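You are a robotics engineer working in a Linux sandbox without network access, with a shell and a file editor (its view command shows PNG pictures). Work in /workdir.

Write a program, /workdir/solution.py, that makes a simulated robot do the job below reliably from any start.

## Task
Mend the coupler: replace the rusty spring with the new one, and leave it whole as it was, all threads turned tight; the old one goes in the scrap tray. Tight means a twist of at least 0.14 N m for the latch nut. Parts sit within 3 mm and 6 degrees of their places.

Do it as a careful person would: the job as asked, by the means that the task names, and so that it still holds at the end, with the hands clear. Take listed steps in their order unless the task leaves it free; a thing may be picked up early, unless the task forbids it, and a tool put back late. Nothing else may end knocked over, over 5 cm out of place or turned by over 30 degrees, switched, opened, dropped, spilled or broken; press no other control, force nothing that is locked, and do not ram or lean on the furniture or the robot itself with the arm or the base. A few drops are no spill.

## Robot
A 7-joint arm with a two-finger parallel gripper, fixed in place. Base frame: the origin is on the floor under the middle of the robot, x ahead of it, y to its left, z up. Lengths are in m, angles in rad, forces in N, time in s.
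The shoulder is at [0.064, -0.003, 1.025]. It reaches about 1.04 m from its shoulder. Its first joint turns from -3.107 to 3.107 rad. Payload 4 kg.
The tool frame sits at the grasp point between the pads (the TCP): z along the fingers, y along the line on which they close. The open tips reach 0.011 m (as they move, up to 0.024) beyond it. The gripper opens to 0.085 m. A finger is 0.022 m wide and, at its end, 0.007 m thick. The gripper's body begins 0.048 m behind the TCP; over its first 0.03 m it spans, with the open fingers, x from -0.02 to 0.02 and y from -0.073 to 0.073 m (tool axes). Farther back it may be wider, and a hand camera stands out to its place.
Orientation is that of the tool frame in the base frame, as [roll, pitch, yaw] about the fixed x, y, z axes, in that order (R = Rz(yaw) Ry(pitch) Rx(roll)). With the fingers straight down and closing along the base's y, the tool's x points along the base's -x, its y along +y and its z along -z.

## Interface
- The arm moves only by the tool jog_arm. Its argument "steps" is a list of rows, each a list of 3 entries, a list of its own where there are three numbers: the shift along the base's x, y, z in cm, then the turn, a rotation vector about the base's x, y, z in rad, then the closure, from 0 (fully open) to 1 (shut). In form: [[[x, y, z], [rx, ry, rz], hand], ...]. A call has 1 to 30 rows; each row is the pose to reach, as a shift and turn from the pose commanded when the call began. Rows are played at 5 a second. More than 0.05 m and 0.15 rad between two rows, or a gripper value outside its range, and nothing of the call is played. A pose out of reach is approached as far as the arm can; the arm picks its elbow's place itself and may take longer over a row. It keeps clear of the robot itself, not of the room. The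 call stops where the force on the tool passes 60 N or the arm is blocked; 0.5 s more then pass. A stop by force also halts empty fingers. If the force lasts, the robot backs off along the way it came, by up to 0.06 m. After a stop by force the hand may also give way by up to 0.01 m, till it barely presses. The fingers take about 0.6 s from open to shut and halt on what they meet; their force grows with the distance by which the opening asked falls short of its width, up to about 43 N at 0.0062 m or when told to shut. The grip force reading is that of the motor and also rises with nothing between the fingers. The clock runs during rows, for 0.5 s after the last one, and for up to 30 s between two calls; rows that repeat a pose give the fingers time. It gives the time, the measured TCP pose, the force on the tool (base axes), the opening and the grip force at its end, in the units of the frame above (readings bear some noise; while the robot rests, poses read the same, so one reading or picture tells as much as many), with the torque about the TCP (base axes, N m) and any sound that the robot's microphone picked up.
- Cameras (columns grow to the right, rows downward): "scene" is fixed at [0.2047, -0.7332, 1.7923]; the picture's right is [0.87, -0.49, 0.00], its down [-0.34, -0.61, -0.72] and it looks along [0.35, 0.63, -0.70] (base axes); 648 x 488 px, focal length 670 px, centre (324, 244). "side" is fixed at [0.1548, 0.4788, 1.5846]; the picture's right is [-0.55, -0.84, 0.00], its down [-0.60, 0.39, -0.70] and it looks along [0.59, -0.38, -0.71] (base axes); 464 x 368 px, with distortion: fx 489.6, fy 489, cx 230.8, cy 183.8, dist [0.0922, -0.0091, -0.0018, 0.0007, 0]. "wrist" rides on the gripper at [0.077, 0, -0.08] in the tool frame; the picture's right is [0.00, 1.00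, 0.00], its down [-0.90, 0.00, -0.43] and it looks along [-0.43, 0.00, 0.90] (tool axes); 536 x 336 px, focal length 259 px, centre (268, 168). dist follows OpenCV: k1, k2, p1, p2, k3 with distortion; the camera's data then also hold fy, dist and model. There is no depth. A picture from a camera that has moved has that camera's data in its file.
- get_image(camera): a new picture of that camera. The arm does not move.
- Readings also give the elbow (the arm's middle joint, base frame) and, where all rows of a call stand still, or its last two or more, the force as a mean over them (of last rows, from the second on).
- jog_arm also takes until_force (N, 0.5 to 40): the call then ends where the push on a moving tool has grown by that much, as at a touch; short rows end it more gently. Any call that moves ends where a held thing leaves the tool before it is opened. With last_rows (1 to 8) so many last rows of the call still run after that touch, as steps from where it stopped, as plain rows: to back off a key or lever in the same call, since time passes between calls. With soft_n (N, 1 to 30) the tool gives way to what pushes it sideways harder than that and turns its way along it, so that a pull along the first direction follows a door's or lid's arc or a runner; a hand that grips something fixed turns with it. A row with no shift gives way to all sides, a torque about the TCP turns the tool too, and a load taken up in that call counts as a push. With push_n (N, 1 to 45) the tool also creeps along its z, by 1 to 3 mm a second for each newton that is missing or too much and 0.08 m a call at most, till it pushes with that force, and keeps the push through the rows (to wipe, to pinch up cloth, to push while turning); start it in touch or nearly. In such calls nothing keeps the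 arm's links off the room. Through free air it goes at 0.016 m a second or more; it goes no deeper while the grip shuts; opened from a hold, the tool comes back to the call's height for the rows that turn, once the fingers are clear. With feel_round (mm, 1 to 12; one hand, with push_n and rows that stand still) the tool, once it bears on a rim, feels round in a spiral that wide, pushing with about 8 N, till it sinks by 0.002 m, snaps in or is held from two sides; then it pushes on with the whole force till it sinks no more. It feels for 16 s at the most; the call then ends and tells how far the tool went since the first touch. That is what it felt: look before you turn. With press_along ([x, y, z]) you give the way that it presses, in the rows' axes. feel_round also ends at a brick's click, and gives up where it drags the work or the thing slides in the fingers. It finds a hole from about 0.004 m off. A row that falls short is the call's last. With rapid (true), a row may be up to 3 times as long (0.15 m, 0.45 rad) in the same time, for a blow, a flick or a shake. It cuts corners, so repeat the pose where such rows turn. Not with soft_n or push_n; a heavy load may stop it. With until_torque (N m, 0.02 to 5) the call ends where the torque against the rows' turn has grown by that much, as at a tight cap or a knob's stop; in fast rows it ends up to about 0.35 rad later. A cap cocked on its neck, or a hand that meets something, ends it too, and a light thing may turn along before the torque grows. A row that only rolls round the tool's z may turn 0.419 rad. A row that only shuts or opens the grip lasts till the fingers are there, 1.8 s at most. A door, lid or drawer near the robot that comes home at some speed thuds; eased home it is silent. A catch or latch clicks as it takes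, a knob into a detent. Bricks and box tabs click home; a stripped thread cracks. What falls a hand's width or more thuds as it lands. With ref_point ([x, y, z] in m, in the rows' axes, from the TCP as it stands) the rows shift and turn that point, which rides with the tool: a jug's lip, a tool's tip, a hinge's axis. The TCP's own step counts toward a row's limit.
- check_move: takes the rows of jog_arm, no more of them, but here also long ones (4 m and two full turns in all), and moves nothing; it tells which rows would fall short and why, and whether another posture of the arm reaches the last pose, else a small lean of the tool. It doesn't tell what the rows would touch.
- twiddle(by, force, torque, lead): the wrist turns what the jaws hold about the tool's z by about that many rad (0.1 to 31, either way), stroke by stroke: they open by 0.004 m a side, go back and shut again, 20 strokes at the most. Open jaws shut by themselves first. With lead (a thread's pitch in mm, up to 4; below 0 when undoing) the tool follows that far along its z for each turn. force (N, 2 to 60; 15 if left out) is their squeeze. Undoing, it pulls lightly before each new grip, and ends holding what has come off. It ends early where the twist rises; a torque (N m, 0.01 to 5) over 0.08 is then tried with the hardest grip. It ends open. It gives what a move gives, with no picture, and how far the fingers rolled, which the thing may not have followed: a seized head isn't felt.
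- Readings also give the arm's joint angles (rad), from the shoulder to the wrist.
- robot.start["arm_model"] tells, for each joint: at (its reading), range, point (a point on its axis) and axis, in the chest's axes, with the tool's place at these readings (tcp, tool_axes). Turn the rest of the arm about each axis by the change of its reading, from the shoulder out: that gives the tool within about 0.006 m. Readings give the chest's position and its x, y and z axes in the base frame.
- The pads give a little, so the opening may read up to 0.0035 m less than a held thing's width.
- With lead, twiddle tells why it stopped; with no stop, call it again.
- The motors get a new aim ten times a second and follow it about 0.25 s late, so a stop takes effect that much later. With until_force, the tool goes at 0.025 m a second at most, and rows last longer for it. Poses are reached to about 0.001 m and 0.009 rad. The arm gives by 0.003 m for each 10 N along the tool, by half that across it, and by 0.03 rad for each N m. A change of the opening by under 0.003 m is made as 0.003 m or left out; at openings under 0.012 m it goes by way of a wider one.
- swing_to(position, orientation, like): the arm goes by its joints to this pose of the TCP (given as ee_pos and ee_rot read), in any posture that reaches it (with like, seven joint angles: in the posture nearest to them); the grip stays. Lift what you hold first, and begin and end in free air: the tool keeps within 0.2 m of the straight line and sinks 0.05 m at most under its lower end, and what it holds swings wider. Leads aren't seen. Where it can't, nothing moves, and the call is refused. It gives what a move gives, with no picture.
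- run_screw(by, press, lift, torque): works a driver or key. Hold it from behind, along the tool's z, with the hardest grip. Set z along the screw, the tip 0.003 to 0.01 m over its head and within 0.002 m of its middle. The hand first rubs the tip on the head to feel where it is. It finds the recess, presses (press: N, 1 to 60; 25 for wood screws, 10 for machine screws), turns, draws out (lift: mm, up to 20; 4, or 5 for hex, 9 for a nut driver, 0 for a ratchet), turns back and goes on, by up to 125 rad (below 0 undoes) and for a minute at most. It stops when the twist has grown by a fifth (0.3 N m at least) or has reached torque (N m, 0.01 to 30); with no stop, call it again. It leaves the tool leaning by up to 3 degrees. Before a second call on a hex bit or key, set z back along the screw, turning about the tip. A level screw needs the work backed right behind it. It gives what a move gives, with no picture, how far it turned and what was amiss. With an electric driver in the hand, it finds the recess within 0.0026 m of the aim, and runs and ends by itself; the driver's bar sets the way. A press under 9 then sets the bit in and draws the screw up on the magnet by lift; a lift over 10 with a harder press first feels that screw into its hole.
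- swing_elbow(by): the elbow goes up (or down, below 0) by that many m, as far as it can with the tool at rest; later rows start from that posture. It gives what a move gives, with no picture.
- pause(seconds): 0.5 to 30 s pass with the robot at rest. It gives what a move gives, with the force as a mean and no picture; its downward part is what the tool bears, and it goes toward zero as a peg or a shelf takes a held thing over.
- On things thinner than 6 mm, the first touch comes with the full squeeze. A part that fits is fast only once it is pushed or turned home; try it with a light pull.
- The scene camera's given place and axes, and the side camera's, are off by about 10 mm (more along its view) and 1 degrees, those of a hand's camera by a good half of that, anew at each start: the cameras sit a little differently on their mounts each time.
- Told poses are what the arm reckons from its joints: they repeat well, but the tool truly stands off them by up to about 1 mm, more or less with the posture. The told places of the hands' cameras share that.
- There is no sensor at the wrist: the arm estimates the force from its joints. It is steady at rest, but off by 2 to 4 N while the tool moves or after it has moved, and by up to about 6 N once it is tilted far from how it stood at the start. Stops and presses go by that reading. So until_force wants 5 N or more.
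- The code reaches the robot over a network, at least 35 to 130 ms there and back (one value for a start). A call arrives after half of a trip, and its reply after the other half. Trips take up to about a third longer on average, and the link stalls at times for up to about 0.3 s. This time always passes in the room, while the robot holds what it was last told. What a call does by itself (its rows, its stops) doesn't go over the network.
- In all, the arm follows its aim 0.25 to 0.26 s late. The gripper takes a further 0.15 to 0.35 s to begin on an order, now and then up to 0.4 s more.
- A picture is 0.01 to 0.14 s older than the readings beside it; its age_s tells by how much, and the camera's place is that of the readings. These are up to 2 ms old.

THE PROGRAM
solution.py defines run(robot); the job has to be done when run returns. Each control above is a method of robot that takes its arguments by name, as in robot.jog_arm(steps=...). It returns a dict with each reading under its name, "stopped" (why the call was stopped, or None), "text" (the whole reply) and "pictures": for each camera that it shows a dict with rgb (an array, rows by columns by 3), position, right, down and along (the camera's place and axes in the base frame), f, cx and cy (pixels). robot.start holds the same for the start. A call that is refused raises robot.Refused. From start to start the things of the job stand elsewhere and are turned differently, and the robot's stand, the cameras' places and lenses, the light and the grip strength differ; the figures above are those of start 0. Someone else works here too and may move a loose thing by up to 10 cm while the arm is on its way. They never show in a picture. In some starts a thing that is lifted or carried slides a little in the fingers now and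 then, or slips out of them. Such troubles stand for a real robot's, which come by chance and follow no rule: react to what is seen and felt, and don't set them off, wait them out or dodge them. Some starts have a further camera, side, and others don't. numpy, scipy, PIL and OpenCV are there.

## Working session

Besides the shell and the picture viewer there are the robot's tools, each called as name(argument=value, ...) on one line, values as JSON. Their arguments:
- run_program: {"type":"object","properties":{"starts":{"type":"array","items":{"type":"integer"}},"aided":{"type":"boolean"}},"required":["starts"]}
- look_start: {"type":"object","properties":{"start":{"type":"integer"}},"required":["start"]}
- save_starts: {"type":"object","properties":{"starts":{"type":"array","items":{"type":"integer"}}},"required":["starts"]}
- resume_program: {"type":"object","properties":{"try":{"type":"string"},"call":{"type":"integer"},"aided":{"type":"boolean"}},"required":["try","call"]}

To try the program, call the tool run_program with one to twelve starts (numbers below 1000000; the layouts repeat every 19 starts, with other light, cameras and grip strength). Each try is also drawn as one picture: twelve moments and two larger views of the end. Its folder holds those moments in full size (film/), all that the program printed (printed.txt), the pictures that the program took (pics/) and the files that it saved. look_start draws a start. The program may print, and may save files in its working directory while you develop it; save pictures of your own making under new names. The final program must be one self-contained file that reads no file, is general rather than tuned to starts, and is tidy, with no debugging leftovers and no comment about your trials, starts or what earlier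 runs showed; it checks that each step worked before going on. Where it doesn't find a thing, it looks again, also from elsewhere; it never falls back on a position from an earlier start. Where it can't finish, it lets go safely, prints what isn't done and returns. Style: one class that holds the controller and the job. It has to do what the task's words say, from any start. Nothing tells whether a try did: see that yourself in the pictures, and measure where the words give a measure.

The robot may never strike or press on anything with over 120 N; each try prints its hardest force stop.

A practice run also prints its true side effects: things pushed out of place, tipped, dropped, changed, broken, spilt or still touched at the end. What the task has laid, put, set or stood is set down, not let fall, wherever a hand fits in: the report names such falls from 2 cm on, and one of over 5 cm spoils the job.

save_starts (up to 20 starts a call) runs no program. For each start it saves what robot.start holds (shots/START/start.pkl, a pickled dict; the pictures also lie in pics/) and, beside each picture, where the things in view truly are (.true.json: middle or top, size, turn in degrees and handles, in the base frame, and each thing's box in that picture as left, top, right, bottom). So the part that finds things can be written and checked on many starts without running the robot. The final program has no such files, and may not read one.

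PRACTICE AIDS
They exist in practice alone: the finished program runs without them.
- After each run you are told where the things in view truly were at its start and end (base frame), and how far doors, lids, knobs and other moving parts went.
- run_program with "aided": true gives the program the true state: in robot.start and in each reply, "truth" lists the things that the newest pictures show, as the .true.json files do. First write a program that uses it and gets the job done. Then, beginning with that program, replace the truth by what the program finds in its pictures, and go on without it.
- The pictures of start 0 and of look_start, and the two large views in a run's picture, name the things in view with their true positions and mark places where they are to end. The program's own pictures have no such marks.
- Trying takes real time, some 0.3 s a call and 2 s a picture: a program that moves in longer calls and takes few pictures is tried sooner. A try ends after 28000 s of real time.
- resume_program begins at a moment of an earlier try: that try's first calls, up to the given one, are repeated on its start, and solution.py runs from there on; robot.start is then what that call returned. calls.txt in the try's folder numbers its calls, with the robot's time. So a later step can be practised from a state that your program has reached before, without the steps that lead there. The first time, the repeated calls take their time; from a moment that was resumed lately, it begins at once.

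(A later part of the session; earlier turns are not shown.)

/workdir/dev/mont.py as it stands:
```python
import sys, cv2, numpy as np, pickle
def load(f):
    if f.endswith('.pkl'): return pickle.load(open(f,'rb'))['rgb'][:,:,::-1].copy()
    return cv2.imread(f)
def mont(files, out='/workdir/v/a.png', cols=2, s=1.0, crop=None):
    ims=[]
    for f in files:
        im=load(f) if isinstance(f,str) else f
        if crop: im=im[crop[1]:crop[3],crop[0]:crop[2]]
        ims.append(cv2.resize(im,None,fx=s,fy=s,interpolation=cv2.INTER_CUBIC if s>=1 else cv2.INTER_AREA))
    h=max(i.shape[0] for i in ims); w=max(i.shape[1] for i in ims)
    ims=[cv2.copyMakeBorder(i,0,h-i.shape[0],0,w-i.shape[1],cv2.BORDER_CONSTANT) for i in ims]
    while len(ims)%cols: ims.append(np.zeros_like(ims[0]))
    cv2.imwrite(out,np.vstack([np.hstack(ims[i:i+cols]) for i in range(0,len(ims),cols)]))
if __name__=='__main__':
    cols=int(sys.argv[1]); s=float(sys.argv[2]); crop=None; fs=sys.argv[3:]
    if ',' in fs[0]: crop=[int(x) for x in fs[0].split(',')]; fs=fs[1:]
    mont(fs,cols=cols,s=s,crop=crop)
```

```bash
cd /workdir; cat src/b_vision.py
```

```text
# ---------------------------------------------------------------- pictures
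def make_view(picture, mount=np.zeros(6)):
    """A picture with its colours balanced on the bench top and its camera pose corrected by `mount`."""
    rgb = cv2.GaussianBlur(picture["rgb"].astype(np.float32), (0, 0), 0.6)
    r, g, b = cv2.split(rgb)
    bench = (r > 1.1 * g) & (r < 1.45 * g) & (b < 0.87 * g) & (b > 0.62 * g) & (g > 40)
    if bench.mean() > 0.04:
        rgb *= (BENCH_COLOUR / np.median(rgb[bench], axis=0)).astype(np.float32)
    lens = np.array([[picture["f"], 0, picture["cx"]], [0, picture.get("fy", picture["f"]), picture["cy"]], [0, 0, 1.0]])
    if np.any(picture.get("dist", 0)):
        rgb = cv2.undistort(rgb, lens, np.asarray(picture["dist"], float))
    axes = Rotation.from_matrix(np.stack([picture[k] for k in ("right", "down", "along")], 1)).as_matrix()
    told = frame(picture["position"], axes)
    return SimpleNamespace(rgb=rgb, lens=lens, told=told, pose=nudge(told, mount), hidden=np.zeros(rgb.shape[:2], np.uint8))


def project(view, points, pose=None):
    pose = view.pose if pose is None else pose
    local = (np.asarray(points) - pose[:3, 3]) @ pose[:3, :3]
    return (local / np.maximum(local[..., 2:], 1e-3) @ view.lens.T)[..., :2]


def on_level(view, pixels, z):
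    """Where the rays through these pixels meet a level plane."""
    pixels = np.asarray(pixels, float)
    rays = np.concatenate([pixels, np.ones_like(pixels[..., :1])], -1) @ np.linalg.inv(view.lens).T @ view.pose[:3, :3].T
    return view.pose[:3, 3] + rays * ((z - view.pose[2, 3]) / np.minimum(rays[..., 2:], -1e-3))


def shade(view, solids):
    """Mask of the pixels that these convex solids (arrays of corners) cover."""
    mask = np.zeros(view.hidden.shape, np.uint8)
    for corners in solids:
        cv2.fillConvexPoly(mask, cv2.convexHull(np.clip(project(view, corners), -2000, 2000).round().astype(np.int32)), 1)
    return mask


def finger_solids(tool, opening):
    half, tip = opening / 2, tip_reach(opening)
    boxes = []
    for side in (-1, 1):
        boxes.append(box_corners((-13 * MM, 13 * MM), (side * (half - MM), side * (half + 9 * MM)), (tip - 40 * MM, tip + 2 * MM)))
        boxes.append(box_corners((-15 * MM, 15 * MM), (side * half, side * (half + 18 * MM)), (tip - 50 * MM, tip - 9 * MM)))
        boxes.append(box_corners((-21 * MM, 21 * MM), (side * (half - 4 * MM), side * (half + 45 * MM)), (-70 * MM, tip - 39 * MM)))
    return [carry(tool, box) for box in boxes]


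def plan_view(view, image, centre, half, pixel):
    """Resample an image onto the level square round `centre`; rows run along y, columns along x."""
    steps = np.arange(-round(half / pixel), round(half / pixel) + 1) * pixel
    xs, ys = np.meshgrid(steps, steps)
    points = centre + np.stack([xs, ys, np.zeros_like(xs)], -1)
    pixels = project(view, points).astype(np.float32)
    return cv2.remap(image.astype(np.float32), pixels, None, cv2.INTER_LINEAR), points


def tint(view, name):
    """How strongly each pixel shows a colour, from 0 to 1, whatever its brightness."""
    r, g, b = cv2.split(view.rgb)
    level = g + 8
    if name == "brass":
        value = ((2 * g - r - b) / level - 0.08) / 0.12 * (r > 0.92 * g)
    elif name == "blue":
        value = ((b - r) / (b + r + 16) - 0.08) / 0.1
    elif name == "red":
        value = ((r + b - 2 * g) / level - 0.25) / 0.2 * (r > 1.3 * b)
    elif name == "grey":
        value = (0.26 - np.hypot(r - g, b - g) / level) / 0.12
    else:
        value = (0.2 - np.hypot(r - 1.25 * g, b - 0.745 * g) / level) / 0.1 * (g > 45) * (g < 175)
    return np.clip(value, 0, 1) * (view.hidden == 0)


def contrast(view, part):
    """An image, linear in colour, that is higher on the part than round it."""
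    r, g, b = cv2.split(view.rgb)
    if part == "clamp":
        return np.maximum(2 * g - r - b, 0)
    if part == "nut":
        return np.maximum(b - r, 0)
    return -np.abs(b - r)


# ---------------------------------------------------------------- outlines
def round_wall(radius, low, high, count=36):
    """Samples of a wall as rows of x, y, outward x, outward y, lower z, upper z."""
    out = circle(1.0, 0.0, count)[:, :2]
    return np.hstack([out * radius, out, np.tile([low, high], (count, 1))])


def clamp_wall():
    rows = [[17.6, y, 1, 0, 0, 12] for y in np.linspace(-16, 16, 13)]
    for side in (-1, 1):
        rows += [[x, side * 18.8, 0, side, 0, 12] for x in np.linspace(-33, 15, 15)]
    rows += [[-54 + 24.7 * math.cos(a), 24.7 * math.sin(a), -math.cos(a), -math.sin(a), 0, 12] for a in np.linspace(-0.6, 0.6, 11)]
    return np.array(rows) * [MM, MM, 1, 1, MM, MM]


# Each part's frame lies in the middle of its hole, on its underside. Of the nut, its blue collar is tracked.
WALL = {"clamp": clamp_wall(), "washer": round_wall(14.5 * MM, 0, 3 * MM), "nut": round_wall(7.95 * MM, 10.8 * MM, 14 * MM)}


def outline(view, part, pose):
    """Points on the part's silhouette in its own frame, and the outline's direction at each."""
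    eye = carry(np.linalg.inv(pose), view.pose[:3, 3])
    wall = WALL[part]
    facing = np.sum((eye[:2] - wall[:, :2]) * wall[:, 2:4], 1) > 0
    points = np.column_stack([wall[:, :2], np.where(facing, wall[:, 4], wall[:, 5])])
    along = np.column_stack([-wall[:, 3], wall[:, 2], np.zeros(len(wall))])
    # The clamp's flanks and nose mirror dark things, so their lower edges cannot be trusted.
    usable = ~facing | (wall[:, 2] > 0.99) | (part != "clamp")
    return points[usable], along[usable]


def find_edges(view, image, pose, points, along, reach, blind):
    """For outline points, the nearest place across the outline where the image falls off."""
    pixels = project(view, carry(pose, points))
    tangent = project(view, carry(pose, points + 0.1 * MM * along)) - pixels
    normal = np.column_stack([-tangent[:, 1], tangent[:, 0]]) / np.linalg.norm(tangent, axis=1)[:, None]
    offsets = np.arange(-reach - 1.5, reach + 1.51, 0.5)
    probes = (pixels[:, None] + normal[:, None] * offsets[:, None]).transpose(2, 0, 1)[::-1]
    profile = map_coordinates(image, probes, order=1, mode="nearest")
    fall = profile[:, :-4] - profile[:, 4:]
    offsets = offsets[2:-2]
    best = 1 + np.argmax((fall * np.exp(-0.5 * (offsets / (reach + 1)) ** 2))[:, 1:-1], 1)
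    before, peak, after = (fall[np.arange(len(best)), best + k] for k in (-1, 0, 1))
    offset = offsets[best] + 0.5 * np.clip((after - before) / (2 * np.maximum(2 * peak - before - after, 1e-3)), -1, 1)
    seen = map_coordinates(blind, probes[:, :, len(offsets) // 2 + 2], order=0, cval=1) == 0
    good = seen & (peak > 7)
    return SimpleNamespace(points=points[good], pixels=(pixels + normal * offset[:, None])[good], normals=normal[good], visible=int(seen.sum()))


def edge_errors(view, edges, pose, camera=None):
    return np.sum((project(view, carry(pose, edges.points), camera) - edges.pixels) * edges.normals, 1)


def fit_outline(view, parts, pose, spread, solids=(), reaches=(6, 3, 2)):
    """Fit a rigid stack, given as (part, height over the stack's frame) pairs, to the edges in a view.

    `spread` is how far each of the pose's six numbers may be off. `solids` are corner arrays in the
    stack's frame that hide all parts but the nut. Returns the pose, the share of the outline that was
    found, and the edges.
    """
    images = {part: contrast(view, part) for part, _ in parts}
    spread = np.asarray(spread, float)
    step = np.zeros(6)
    for reach in reaches:
        now = nudge(pose, step * spread)
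        covered = view.hidden | shade(view, [carry(now, solid) for solid in solids])
        found = []
        for part, lift in parts:
            points, along = outline(view, part, now @ frame(UP * lift))
            found.append(find_edges(view, images[part], now, points + UP * lift, along, reach, view.hidden if part == "nut" else covered))
        edges = SimpleNamespace(**{key: np.vstack([getattr(one, key) for one in found]) for key in ("points", "pixels", "normals")})
        step = least_squares(lambda x: np.append(edge_errors(view, edges, nudge(pose, x * spread)), 0.7 * x), step,
                             loss="soft_l1", f_scale=0.5, max_nfev=12).x
    pose = nudge(pose, step * spread)
    share = np.sum(np.abs(edge_errors(view, edges, pose)) < 1.0) / max(sum(one.visible for one in found), 12)
    return pose, share, edges


# ---------------------------------------------------------------- finding things
def blobs(mask, points, smallest, largest):
    """Middles and masks of the patches of a plan view whose area lies in a range."""
    cell = (points[0, 1, 0] - points[0, 0, 0]) ** 2
    count, labels, stats, _ = cv2.connectedComponentsWithStats(mask.astype(np.uint8))
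    return [(points[labels == k].mean(0), labels == k) for k in range(1, count) if smallest < stats[k, cv2.CC_STAT_AREA] * cell < largest]


def coupler_candidates(view, bench_z):
    """Brass patches of the clamp's size that lie amid steel, with bench top farther round; best first."""
    centre = np.array([0.2, 0.0, bench_z + STUD_TOP + SEAT["washer"]])
    brass, points = plan_view(view, tint(view, "brass"), centre, 0.9, 3 * MM)
    grey, bench = (plan_view(view, tint(view, name), centre, 0.9, 3 * MM)[0] for name in ("grey", "bench"))
    ranked = []
    for middle, patch in blobs(cv2.morphologyEx(brass, cv2.MORPH_CLOSE, np.ones((3, 3))) > 0.5, points, 400e-6, 4500e-6):
        away = np.linalg.norm(points - middle, axis=2)
        area = brass[patch].sum() * (3 * MM) ** 2
        ranked.append((min(area / 1200e-6, 1) * grey[(away > 0.03) & (away < 0.05)].mean() * bench[(away > 0.09) & (away < 0.14)].mean(), middle))
    return [middle for score, middle in sorted(ranked, key=lambda item: -item[0]) if score > 0.02]


def match_clamp(view, centre, half):
    """The upright clamp's likeliest pose in a square, and a score up to 1."""
    pixel = 1.5 * MM
    brass, points = plan_view(view, tint(view, "brass"), centre + UP * HEIGHT["clamp"], half, pixel)
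    xs, ys = np.meshgrid(*[np.arange(-34, 35) * pixel / MM] * 2)
    best = (-1.0, None)
    for yaw in np.arange(48) * math.pi / 24:
        x, y = xs * math.cos(yaw) + ys * math.sin(yaw), ys * math.cos(yaw) - xs * math.sin(yaw)
        body = (x < 18) & (x > -37) & (abs(y) < 19) & (np.hypot(x + 54, y) > 24.7)
        face = body & (np.hypot(x, y) > 15)
        rim = (~body & (x < 28) & (x > -45) & (abs(y) < 27)) | (np.hypot(x, y) < 13)
        score = cv2.filter2D(brass, -1, (face / face.sum() - rim / rim.sum()).astype(np.float32), borderType=cv2.BORDER_CONSTANT)
        peak = np.unravel_index(np.argmax(score), score.shape)
        if score[peak] > best[0]:
            best = (float(score[peak]), upright(at(points[peak], centre[2]), yaw))
    return best[1], best[0]


# ---------------------------------------------------------------- hand camera calibration
def pad_outline(opening):
    """The inner and rear edges of the two grey fingertips, in the tool frame, and their directions."""
    rear = tip_reach(opening) - 38.8 * MM
    points, along = [], []
    for side in (-1, 1):
        points += [[11 * MM, side * (opening / 2 + 2 * MM), rear + z * MM] for z in np.linspace(4, 34, 12)]
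        points += [[11 * MM, side * (opening / 2 + y * MM), rear] for y in np.linspace(3.2, 6.2, 5)]
        along += [[0, 0, -side]] * 12 + [[0, 1, 0]] * 5
    return np.array(points), np.array(along, float)


def find_pads(views):
    """Edges of the open fingertips in each view, after a search over the camera's shift on its mount."""
    points, along = pad_outline(views[0].opening)
    inward = np.where(along[:, 1:2] > 0, [0, 0, 1], np.sign(points[:, 1:2]) * [0, 1, 0]) * 1.4 * MM
    shifts = np.stack(np.meshgrid(*[np.arange(-20, 21) * MM] * 3), -1).reshape(-1, 1, 3)
    score = np.inf
    for view in views:
        grey, dark = (map_coordinates(view.rgb[..., 1], project(view, carry(view.tool, points + way * inward - shifts), view.told).T[::-1],
                                      order=0, mode="nearest").T for way in (1, -1))
        score = np.minimum(score, np.clip((grey - dark) / (grey + dark + 10), -0.1, 0.25) * (dark < 80))
    shift = shifts[np.argmax(score.mean(1)), 0]
    found = []
    for view in views:
        moved = SimpleNamespace(lens=view.lens, pose=frame(view.told[:3, 3] + view.tool[:3, :3] @ shift, view.told[:3, :3]))
        found.append(find_edges(moved, 2 * view.rgb[..., 1], view.tool, points, along, 4, 0 * view.hidden))
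    return found


def calibrate(views, stack_edges, stack):
    """The camera's error on its mount, the stack's pose and the misfit in pixels, from views in like postures."""
    pads = find_pads(views)
    scale = np.array([MM] * 3 + [0.01] * 3)

    def misfit(x):
        pose = upright(stack[:3, 3] + x[6:9] * MM, yaw_of(stack) + x[9] * 0.01)
        rows = []
        for view, on_stack, on_pads in zip(views, stack_edges, pads):
            camera = nudge(view.told, x[:6] * scale)
            rows += [edge_errors(view, on_stack, pose, camera), edge_errors(view, on_pads, view.tool, camera)]
        return np.concatenate(rows + [x[:3] / 12, x[3:6] / 1.2])

    fit = least_squares(misfit, np.zeros(10), loss="soft_l1", f_scale=0.5)
    pose = upright(stack[:3, 3] + fit.x[6:9] * MM, yaw_of(stack) + fit.x[9] * 0.01)
    enough = min(len(edges.points) for edges in pads) >= 20
    return fit.x[:6] * scale, pose, float(np.percentile(np.abs(fit.fun), 75)) if enough else math.inf
```

```bash
cd /workdir; cat dev/base.py; cat dev/e5.py; cat dev/lib.py; cat dev/t4.py
```

```text
import numpy as np, cv2, pickle, os, math, json
from scipy.spatial.transform import Rotation as Rot
LOG = open('log.txt', 'w')
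def log(*a):
    print(*a, file=LOG, flush=True)
np.set_printoptions(precision=4, suppress=True, linewidth=200)
UP = np.array([0, 0, 1.0])
def wrap(a): return (a + math.pi) % (2 * math.pi) - math.pi
def down(yaw, lean=(0, 0, 0)):
    c, s = math.cos(yaw), math.sin(yaw)
    return Rot.from_rotvec(lean).as_matrix() @ np.array([[c, s, 0], [s, -c, 0], [0, 0, -1.0]])
def split(R):
    ax = np.cross(-UP, R[:, 2]); n = np.linalg.norm(ax)
    lean = ax / n * math.atan2(n, -R[2, 2]) if n > 1e-9 else np.zeros(3)
    D = Rot.from_rotvec(-lean).as_matrix() @ R
    return math.atan2(D[1, 0], D[0, 0]), lean
def tip(w): return float(np.interp(w, [0, .015, .025, .035, .045, .06, .085], [.0245, .0247, .0244, .0234, .0222, .0192, .0113]))

class Dev:
    def __init__(self, robot):
        self.r = robot
        self.last = robot.start
        self.hand = 1.0 if self.last['finger_force'] > 5 else 1 - min(self.last['gripper_width'], .085) / .085
        self.n = 0
        self.T = {}
        self.note(robot.start); self.rebase()
    def rebase(self): self.cp, self.cR = self.p, self.R
    def note(self, rep):
        if 'ee_pos' in rep: self.last = rep
        for th in rep.get('truth') or []: self.T[th['name']] = th
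        return rep
    @property
    def p(self): return np.array(self.last['ee_pos'])
    @property
    def R(self): return Rot.from_euler('xyz', self.last['ee_rot']).as_matrix()
    def show(self, tag):
        rep = self.last
        log(tag, 't', rep.get('time_s'), 'p', rep['ee_pos'], 'F', rep['force'], 'w', rep['gripper_width'], 'ff', rep['finger_force'], (rep['stopped'] or '')[:60], rep.get('sound', ''))
    def tr(self, name):
        t = self.T[name]; log('   ', name, t['centre'], t['yaw'], t['tilt'])
    def move(self, p=None, R=None, width=None, step=0.04, turn=0.14, hold=0, **kw):
        if width is not None: self.hand = float(np.clip(1 - width / .085, 0, 1))
        p = self.cp if p is None else np.array(p, float); R = self.cR if R is None else R
        a0, l0 = split(self.cR); a1, l1 = split(R)
        rad = lambda q: math.atan2(q[1], q[0] - .06)
        q7 = self.last['joint angles'][6] - wrap(rad(p) - rad(self.cp))
        da = wrap(a1 - a0)
        if abs(q7 + da) > 2.9 and abs(da) > 0.3: da = min([da, da + 2 * math.pi, da - 2 * math.pi], key=lambda x: abs(q7 + x))
        p0 = self.cp
        n = max(1, int(math.ceil(max(np.linalg.norm(p - p0) / step, (abs(da) + np.linalg.norm(l1 - l0)) / turn))))
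        poses = [(p0 + (p - p0) * min(i, n) / n, down(a0 + da * min(i, n) / n, l0 + (l1 - l0) * min(i, n) / n)) for i in range(1, n + 1 + hold)]
        chunk = 20 if abs(da) > 2.5 else 30
        while poses:
            part, poses = poses[:chunk], poses[chunk:]
            rows = [[((q - self.cp) * 100).tolist(), Rot.from_matrix(Q @ self.cR.T).as_rotvec().tolist(), self.hand] for q, Q in part]
            rep = self.note(self.r.jog_arm(steps=rows, **kw))
            self.cp, self.cR = part[-1]
            if rep['stopped'] or np.linalg.norm(self.p - self.cp) > 0.004 or kw.get('push_n'):
                self.rebase(); break
            if not kw:
                self.cp = self.cp + 0.3 * (self.p - self.cp)
                self.cR = Rot.from_rotvec(0.3 * Rot.from_matrix(self.R @ self.cR.T).as_rotvec()).as_matrix() @ self.cR
        return rep
    def grip(self, width, rows=1):
        self.hand = float(np.clip(1 - width / .085, 0, 1))
        return self.note(self.r.jog_arm(steps=[[[0, 0, 0], [0, 0, 0], self.hand]] * rows))
    def snap(self, tag, cam='wrist'):
        rep = self.r.get_image(camera=cam)
        self.note(rep)
        pic = dict(rep['pictures'][cam]); pic['ee_pos'] = self.last['ee_pos']; pic['ee_rot'] = self.last['ee_rot']; pic['w'] = self.last['gripper_width']; pic['truth'] = rep.get('truth')
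        pickle.dump(pic, open(f'{self.n:02d}_{tag}.pkl', 'wb')); self.n += 1
        return rep
    def roll_to(self, az):
        a0, l0 = split(self.cR); q7 = self.last['joint angles'][6]
        dl = wrap(az - a0); best = min([dl, dl + 2 * math.pi, dl - 2 * math.pi], key=lambda x: abs(q7 + x))
        n = int(math.ceil(abs(best) / 0.41)); ax = -self.cR[:, 2]
        if n:
            self.note(self.r.jog_arm(steps=[[[0, 0, 0], (ax * best * i / n).tolist(), self.hand] for i in range(1, n + 1)]))
            self.cR = Rot.from_rotvec(ax * best).as_matrix() @ self.cR
def radial(p): return math.atan2(p[1], p[0] - .06)
def lean_for(p, least=0.0, L=0.72):
    a = radial(p); u = np.array([math.cos(a), math.sin(a), 0]); th = least
    while np.linalg.norm(np.array(p) - 0.3095 * (u * math.sin(th) - UP * math.cos(th)) - [0.06, 0, 1.025]) > L and th < 1: th += 0.005
    return np.cross(-UP, u) * th
def run(robot):
    d = Dev(robot)
    json.dump(d.T, open('truth0.json', 'w'))
    nut = np.array(d.T['latch nut']['centre']); a = math.radians(d.T['ball coupler']['yaw'])
    at = lambda xy, z: np.array([xy[0], xy[1], z])
    ra = radial(nut); u = np.array([math.cos(ra), math.sin(ra), 0])
    def view(p, az, tag, least=0.0):
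        d.move(p, down(az, lean_for(p, least)), hold=1); d.show(tag); log('    ', d.last['joint angles'], (d.p - p) * 1000); d.snap(tag)
    d.move(at(d.p, max(d.p[2], 1.08))); d.roll_to(radial(d.p)); d.show('rolled')
    view(at(nut - 0.08 * u, 1.07), ra, 'over', 0.44)
    view(at(nut, 0.95), ra, 'out')
    d.roll_to(a + math.pi); view(at(nut, 0.95), a + math.pi, 'ballhi')
    view(at(nut, 0.885), a + math.pi, 'balllo')
    d.roll_to(a); d.show('rolled'); view(at(nut, 0.885), a, 'taillo')
    view(at(nut, 0.95), a, 'tailhi')
    s = np.array(d.T['new spring']['centre'])
    view(at(s, 0.93), radial(s), 'sprhi')
    s = np.array(d.T['new spring']['centre'])
    view(at(s, 0.815), radial(s), 'sprlo')
    d.move(at(s, 0.93), down(radial(s), lean_for(at(s, 0.93))))
    s = np.array(d.T['scrap']['top'])
    view(at(s, 0.93), radial(s), 'scrap', 0.3)
    json.dump(d.T, open('truth1.json', 'w'))
import glob, pickle, json, sys
sys.path.insert(0,'/workdir/dev')
for _f in sorted(glob.glob('/workdir/src/[ab]*.py')): exec(compile(open(_f).read(), _f, 'exec'))
from mont import mont
np.set_printoptions(precision=2, suppress=True, linewidth=200)
def load(f, mount=np.zeros(6), fingers=True):
    p = pickle.load(open(glob.glob(f)[0], 'rb')); v = make_view(p, mount); v.raw = p
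    v.tool = frame(p['ee_pos'], Rotation.from_euler('xyz', p['ee_rot']).as_matrix()); v.w = v.opening = p["w"]
    if fingers: v.hidden = shade(v, finger_solids(v.tool, v.w))
    v.T = {t['name']: t for t in p.get('truth') or []}
    return v
def draw(v, pts=(), edges=None, c=None, half=60, s=3, mask=None):
    im = np.clip(v.rgb, 0, 255).astype(np.uint8)[:, :, ::-1].copy()
    if mask is not None: im[mask > 0] = im[mask > 0] * 0.6 + np.array([0, 60, 0])
    if c is None: c = np.mean(pts, 0)
    if half is None: x0 = y0 = 0
    else:
        x0, y0 = int(np.clip(c[0] - half, 0, im.shape[1] - 2 * half)), int(np.clip(c[1] - half, 0, im.shape[0] - 2 * half)); im = im[y0:y0 + 2 * half, x0:x0 + 2 * half]
    im = cv2.resize(im, None, fx=s, fy=s, interpolation=cv2.INTER_CUBIC)
    for P, col in ((pts, (0, 0, 255)), (edges.pixels if edges is not None else [], (0, 255, 0))):
        for q in P: cv2.circle(im, (int((q[0] - x0 + .5) * s), int((q[1] - y0 + .5) * s)), 1, col, -1)
    return im
exec(open('/workdir/dev/lib.py').read())
import time
STACK=[('clamp',0),('washer',.012),('nut',.015)]; SOL=[cylinder(.012,.015,.027),cylinder(.0095,.027,.030),cylinder(.006,.02,.034)]
M={}
for s in [0,1,4,5,7,14]:
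    V=[load(f'runs/006_start{s}/0{k}*.pkl') for k in range(6)]
    n=np.array(V[0].T['latch nut']['centre']); yaw=np.radians(V[0].T['ball clamp']['yaw']); E=[]
    for v in V:
        pose,sc=match_clamp(v,at(n,.824),0.06)
        p2,sh,e=fit_outline(v,STACK,pose,[.005,.005,.005,.02,.02,.15],SOL); E.append(e)
    for use in ([4,5],[2,3]):
        t0=time.time(); m,pose,err=calibrate([V[k] for k in use],[E[k] for k in use],p2)
        d=(pose[:3,3]-at(n,.824))*1000
        print(s,use,'cam',m*[1e3,1e3,1e3,100,100,100],'stack(tool)',V[use[0]].tool[:3,:3].T@d,'yaw %.2f err %.2f t %.1f'%(np.degrees(wrap(yaw_of(pose)-yaw)),err,time.time()-t0))
        if use[0]==4: M[s]=m
pickle.dump(M,open('dev/mounts.pkl','wb'))
```

```bash
cd /workdir; cat dev/e2.py dev/e4.py dev/e6.py; cat dev/mont.py; ls runs/005_start11 runs/007_start11 runs/006_start0 v; nproc
```

```text
def run(robot):
    d = Dev(robot)
    nut = np.array(d.T['latch nut']['centre']); yaw = math.radians(d.T['ball coupler']['yaw'])
    a = yaw
    d.move(d.p + [0, 0, 0.05]); d.turn_to(a)
    d.move([nut[0], nut[1], 1.05], down(a)); d.show('over')
    P = np.array([0.56, 0.1, 0.80])
    d.move([P[0], P[1], 0.95], down(a))
    d.exact(P, down(a), 5, 'tab')
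    for w in [0.085, 0.06, 0.045, 0.035, 0.025, 0.015]:
        d.grip(w)
        d.exact(np.array([P[0], P[1], 0.772]), down(a), 2)
        d.show('before')
        r = d.move([P[0], P[1], 0.745], down(a), step=0.002, until_force=6); d.show('touch %.3f' % w)
        r = d.note(robot.pause(seconds=0.5)); d.show('pause')
        d.move(d.p + [0, 0, 0.001]); d.show(' up1')
        d.move(d.p + [0, 0, 0.001]); d.show(' up2')
        d.move([P[0], P[1], 0.78], down(a))
    print(r['text'])
    d.move([P[0], P[1], 0.92], down(a))
    d.grip(0.032)
    a2 = a + math.radians(30)
    d.exact(np.array([nut[0], nut[1], 0.90]), down(a2), 5, 'nut')
    d.exact(np.array([nut[0], nut[1], 0.8655]), down(a2), 5, 'nut')
    d.snap('atnut'); d.show('atnut'); print(d.last['joint angles'])
    for k in range(4):
        r = d.note(robot.twiddle(by=-12, force=25, lead=-1.75)); print(r['text']); print({k: v for k, v in r.items() if k not in ('text', 'truth', 'pictures', 'chest axes')})
        d.hand = 1 - d.last['gripper_width'] / .085
        d.snap('tw'); print(d.T['latch nut'])
        if d.last['finger_force'] > 5: break
def run(robot):
    d = Dev(robot)
    S = np.array([0.6538, -0.0578]); a = math.radians(74); R = down(a)
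    at = lambda xy, z: np.array([xy[0], xy[1], z])
    def park(xy, z, wopen, tag, name):
        d.move(at(S, 0.91), step=0.005); d.show(tag + ' lifted'); d.move(at(S, 0.91), R); d.snap(tag + '_held'); d.tr(name)
        d.move(at(xy, 0.91), R); d.move(at(xy, z + 0.008), R); d.snap(tag + '_held2')
        d.move(at(xy, z - 0.006), R, step=0.002, until_force=5); d.show(tag + ' down')
        d.grip(wopen); d.snap(tag + '_rel'); d.tr(name)
        d.move(at(xy, 0.81), R); d.snap(tag + '_parked'); d.tr(name)
        d.move(at(xy, 0.91), R); d.move(at(S, 0.91), R)
    d.hand = 1 - 0.014 / .085
    park([0.55, 0.10], 0.768, 0.032, 'nut', 'latch nut')
    d.grip(0.036); d.move(at(S, 0.89), R); d.snap('washer'); d.move(at(S, 0.866), R)
    d.move(at(S, 0.854), R, step=0.002, until_force=5); d.show('touch clamp')
    d.move(d.cp + [0, 0, 0.0007]); d.show('raised'); d.grip(0.026); d.show('gripped'); d.snap('washer_grip')
    park([0.54, 0.03], 0.7635, 0.038, 'washer', 'latch washer')
    d.grip(0.05); d.move(at(S, 0.89), R); d.snap('clamp'); d.move(at(S, 0.8255 + 0.023), R, step=0.01); d.show('at clamp')
    d.grip(0.033); d.show('gripped'); d.snap('clamp_grip')
    park([0.535, -0.06], 0.7645, 0.05, 'clamp', 'ball clamp')
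    d.grip(0.03); d.move(at(S, 0.89), R); d.snap('spring'); d.move(at(S, 0.808 + 0.0245), R, step=0.01); d.show('at spring')
    d.grip(0.013); d.show('gripped'); d.snap('spring_grip')
    park([0.66, 0.20], 0.7865, 0.035, 'rusty', 'rusty spring')
    d.move(at(S, 0.89), R); d.snap('stud'); d.move(at(S, 0.86), R); d.snap('stud'); d.move(at(S, 0.91), R)
def run(robot):
    d = Dev(robot)
    S = np.array([0.6536, -0.0579]); a = math.radians(74); R = down(a)
    ex = np.array([math.cos(a), math.sin(a)]); ey = np.array([ex[1], -ex[0]])
    at = lambda xy, z: np.array([xy[0], xy[1], z])
    def park(xy, z, wopen, tag, name):
        d.move(at(S, 0.91), step=0.008); d.move(at(S, 0.91), R)
        d.move(at(xy, 0.91), R); d.move(at(xy, z + 0.005), R)
        d.move(at(xy, z - 0.006), R, step=0.002, until_force=5); d.show(tag + ' down')
        d.grip(wopen); d.move(at(xy, 0.91), R); d.tr(name)
    def fetch(xy, z, wopen, tag, name):
        d.move(at(xy, 0.91), R, width=wopen); d.move(at(xy, z + 0.04), R, hold=1); d.snap(tag + '_pre'); d.move(at(xy, z), R, step=0.02); d.grip(0); d.show(tag + ' gripped')
        d.move(at(xy, z + 0.04), R, hold=1); d.snap(tag + '_held'); d.move(at(xy, 0.91), R); d.move(at(S, 0.92), R, hold=1); d.snap(tag + '_over'); d.tr(name)
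    def insert(ztop, zend, offs, tag, name):
        for o in offs:
            xy = S + ex * o[0] / 1000 + ey * o[1] / 1000
            d.move(at(xy, ztop + 0.003), R)
            r = d.move(at(xy, ztop - 0.007), R, step=0.002, until_force=6); d.show(tag + ' try %s' % (o,)); log('      off', ((d.p[:2] - S) @ ex * 1000).round(1), ((d.p[:2] - S) @ ey * 1000).round(1), 'dz', ((d.p[2] - ztop) * 1000).round(1))
            d.snap(tag + '_try'); d.tr(name)
            if not r['stopped']: break
            d.move(at(d.cp, ztop + 0.003), R)
        d.move(at(d.cp, zend - 0.004), R, step=0.004, until_force=6); d.show(tag + ' home'); d.tr(name)
    d.hand = 1.0
    N = [0.55, 0.10]; C = [0.54, -0.03]
    park(N, 0.768, 0.032, 'nut', 'latch nut')
    d.move(at(S, 0.91), R, width=0.05); d.move(at(S, 0.8255 + 0.023), R, step=0.02); d.grip(0); d.show('gripped')
    park(C, 0.7645, 0.05, 'clamp', 'ball clamp'); d.tr('latch washer')
    d.move(at(S, 0.91), R, width=0.03); d.move(at(S, 0.808 + 0.0245), R, step=0.02); d.grip(0); d.show('gripped')
    park([0.66, 0.20], 0.7865, 0.035, 'rusty', 'rusty spring')
    fetch([0.585, -0.283], 0.7865, 0.034, 'spring', 'new spring')
    insert(0.857 + 0.0425, 0.79 + 0.0425, [(3.5, 0), (2.5, 0), (1.5, 0), (0, 0)], 'spring', 'new spring')
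    d.grip(0.03); d.move(at(S, 0.91), R, hold=1); d.snap('spring_on'); d.tr('new spring')
    fetch(C, 0.7645, 0.05, 'clamp', 'ball clamp')
    insert(0.857 + 0.0245, 0.824 + 0.0245, [(3, 0), (2, 0), (1.2, 0), (0, 0)], 'clamp', 'ball clamp')
    d.grip(0.05); d.move(at(S, 0.91), R, hold=1); d.snap('clamp_on'); d.tr('ball clamp'); d.tr('latch washer')
    fetch(N, 0.7675, 0.032, 'nut', 'latch nut')
    insert(0.857 + 0.0275, 0.845 + 0.0275, [(3, 0), (2, 0), (1.2, 0), (0, 0)], 'nut', 'latch nut')
    d.snap('nut_on')
    z = d.p[2]
    d.grip(0.028); d.move(at(S, z), R); d.snap('nut_free'); d.tr('latch nut')
    def roll(by, dz, hand, **kw):
        n = int(math.ceil(abs(by) / 0.41))
        r = d.note(robot.jog_arm(steps=[[[0, 0, dz * 100 * i / n], [0, 0, by * i / n], hand] for i in range(1, n + 1)], **kw))
        d.show('roll %.2f' % by); log('      ', d.last['ft_torque'], d.last['joint angles'], d.last['ee_rot'])
    roll(math.pi / 3, 0, 0.67)
    for k in range(4):
        d.grip(0.015); d.show('closed')
        roll(-4 * math.pi / 3, -0.001, d.hand, **({'until_torque': 0.3} if k % 2 else {}))
        d.grip(0.028); d.snap('stroke'); d.tr('latch nut')
        roll(4 * math.pi / 3, 0, d.hand)
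    roll(-2 * math.pi / 3, 0, d.hand)
    for k in range(2):
        r = d.note(robot.twiddle(by=31, force=25, lead=1.5, torque=0.2)); d.show('tw'); log(r['text'].split('chest axes')[1]); d.snap('tw'); d.tr('latch nut')
        if r['stopped']: break
    d.rebase(); d.hand = 0.6; d.move(at(S, 0.92), hold=1); d.snap('end')
import sys, cv2, numpy as np, pickle
def load(f):
    if f.endswith('.pkl'): return pickle.load(open(f,'rb'))['rgb'][:,:,::-1].copy()
    return cv2.imread(f)
def mont(files, out='/workdir/v/a.png', cols=2, s=1.0, crop=None):
    ims=[]
    for f in files:
        im=load(f) if isinstance(f,str) else f
        if crop: im=im[crop[1]:crop[3],crop[0]:crop[2]]
        ims.append(cv2.resize(im,None,fx=s,fy=s,interpolation=cv2.INTER_CUBIC if s>=1 else cv2.INTER_AREA))
    h=max(i.shape[0] for i in ims); w=max(i.shape[1] for i in ims)
    ims=[cv2.copyMakeBorder(i,0,h-i.shape[0],0,w-i.shape[1],cv2.BORDER_CONSTANT) for i in ims]
    while len(ims)%cols: ims.append(np.zeros_like(ims[0]))
    cv2.imwrite(out,np.vstack([np.hstack(ims[i:i+cols]) for i in range(0,len(ims),cols)]))
if __name__=='__main__':
    cols=int(sys.argv[1]); s=float(sys.argv[2]); crop=None; fs=sys.argv[3:]
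    if ',' in fs[0]: crop=[int(x) for x in fs[0].split(',')]; fs=fs[1:]
    mont(fs,cols=cols,s=s,crop=crop)
runs/005_start11:
00_nut_held.pkl
01_nut_held2.pkl
02_nut_rel.pkl
03_nut_parked.pkl
04_washer.pkl
05_washer_grip.pkl
06_washer_held.pkl
07_washer_held2.pkl
08_washer_rel.pkl
09_washer_parked.pkl
10_clamp.pkl
11_clamp_grip.pkl
12_clamp_held.pkl
13_clamp_held2.pkl
14_clamp_rel.pkl
15_clamp_parked.pkl
16_spring.pkl
17_spring_grip.pkl
18_rusty_held.pkl
19_rusty_held2.pkl
20_rusty_rel.pkl
21_rusty_parked.pkl
22_stud.pkl
23_stud.pkl
calls.txt
film
film.png
log.txt
pics
printed.txt
solution.py

runs/006_start0:
00_over.pkl
01_out.pkl
02_ballhi.pkl
03_balllo.pkl
04_taillo.pkl
05_tailhi.pkl
06_sprhi.pkl
07_sprlo.pkl
08_scrap.pkl
calls.txt
film
film.png
log.txt
pics
printed.txt
solution.py
truth0.json
truth1.json

runs/007_start11:
00_spring_pre.pkl
01_spring_held.pkl
02_spring_over.pkl
03_spring_try.pkl
04_spring_try.pkl
05_spring_on.pkl
06_clamp_pre.pkl
07_clamp_held.pkl
08_clamp_over.pkl
09_clamp_try.pkl
10_clamp_try.pkl
11_clamp_on.pkl
12_nut_pre.pkl
13_nut_held.pkl
14_nut_over.pkl
15_nut_try.pkl
16_nut_try.pkl
17_nut_on.pkl
18_nut_free.pkl
19_stroke.pkl
20_stroke.pkl
21_stroke.pkl
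22_stroke.pkl
23_tw.pkl
24_tw.pkl
25_end.pkl
calls.txt
film
film.png
log.txt
pics
printed.txt
solution.py

v:
a.png
b.png
2
```

View /workdir/start0/pics/000_scene.png

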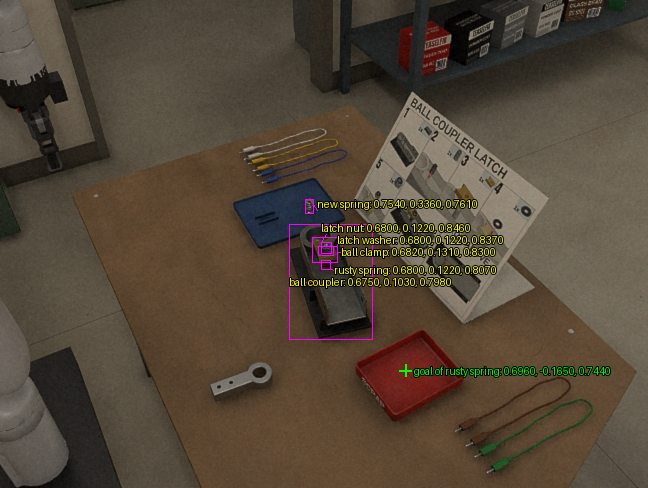

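```bash
cd /workdir; python3 dev/mont.py 3 1 runs/006_start{0,1,4,5,7,14}/00_over.pkl; cp v/a.png v/b.png; python3 dev/mont.py 3 1 runs/006_start{0,1,4}/06_sprhi.pkl runs/006_start{0,1,4}/07_sprlo.pkl runs/006_start{0,1,4}/08_scrap.pkl
```

```text
(no output)
```

View /workdir/v/b.png

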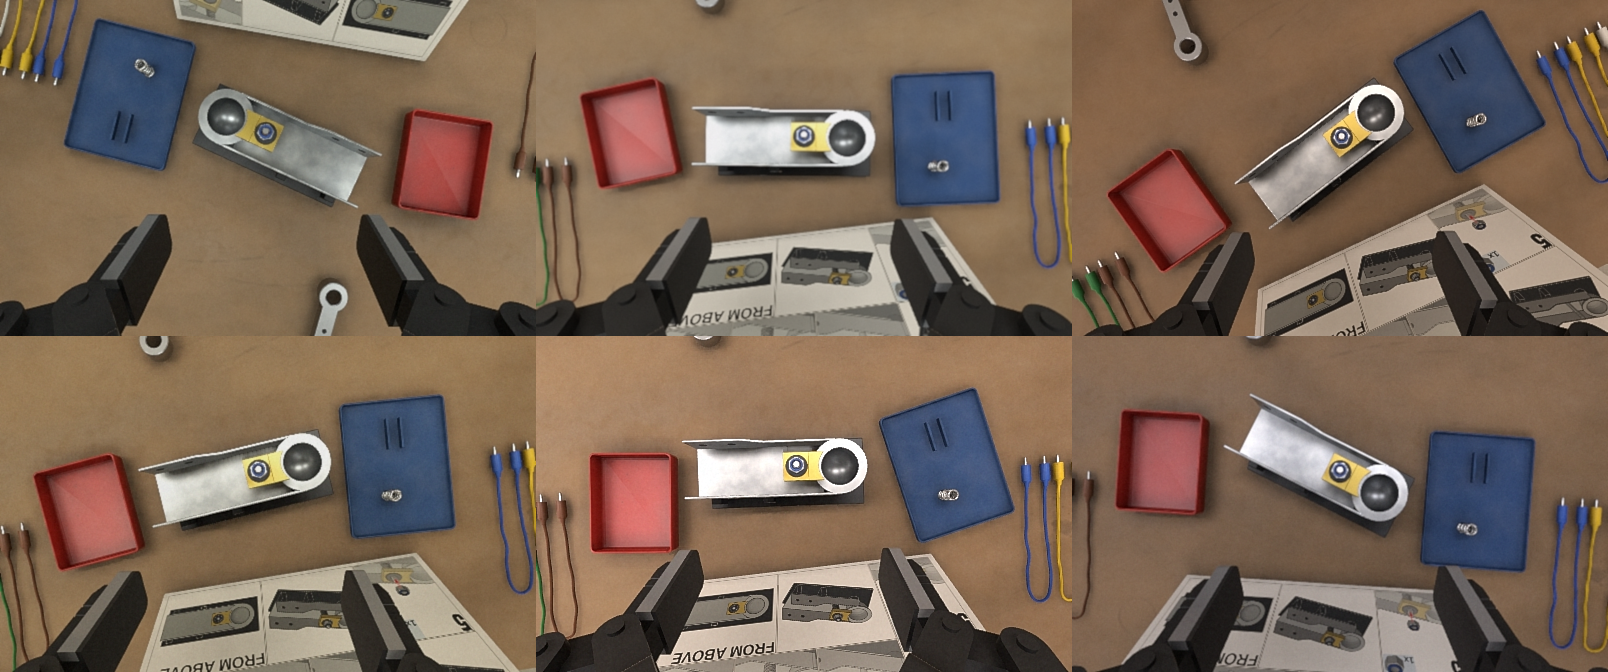

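View /workdir/v/a.png

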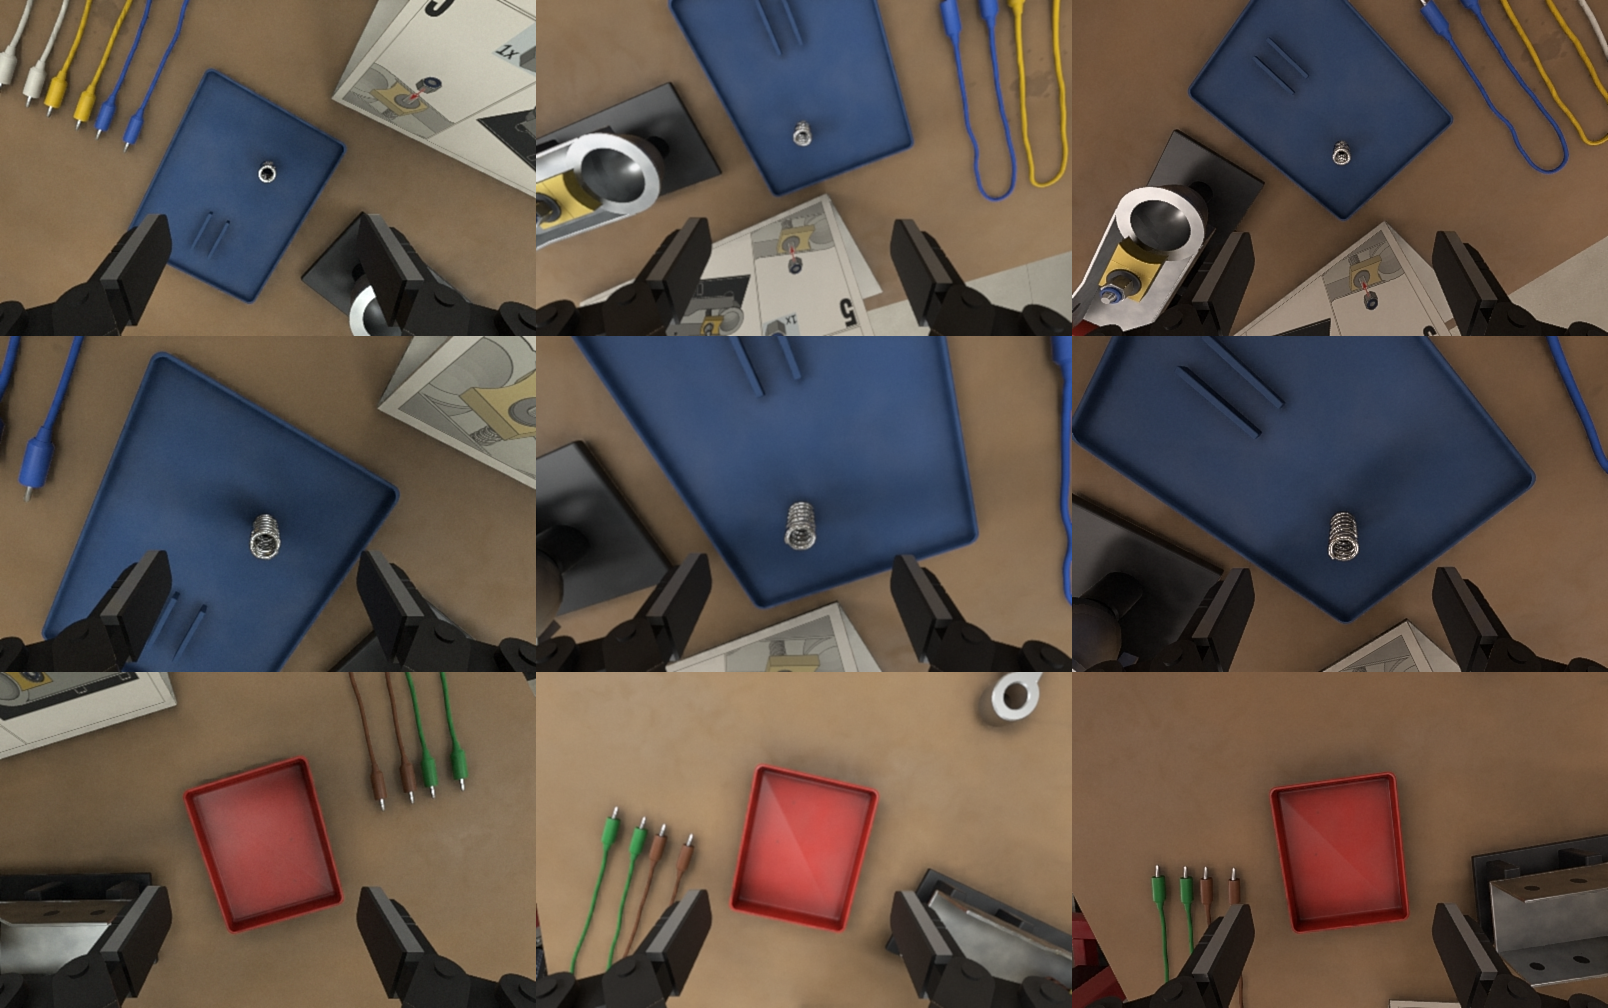

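```bash
cd /workdir; python3 dev/mont.py 5 2 188,130,348,300 runs/007_start11/{00,01,02,04,05,06,07,08,10,11,12,13,14,16,25}*.pkl; cp v/a.png v/b.png; python3 dev/mont.py 5 2 188,130,348,300 runs/005_start11/{00,01,02,03,04,10,12,14,15,16,18,19,21,22,23}*.pkl
```

```text
(no output)
```

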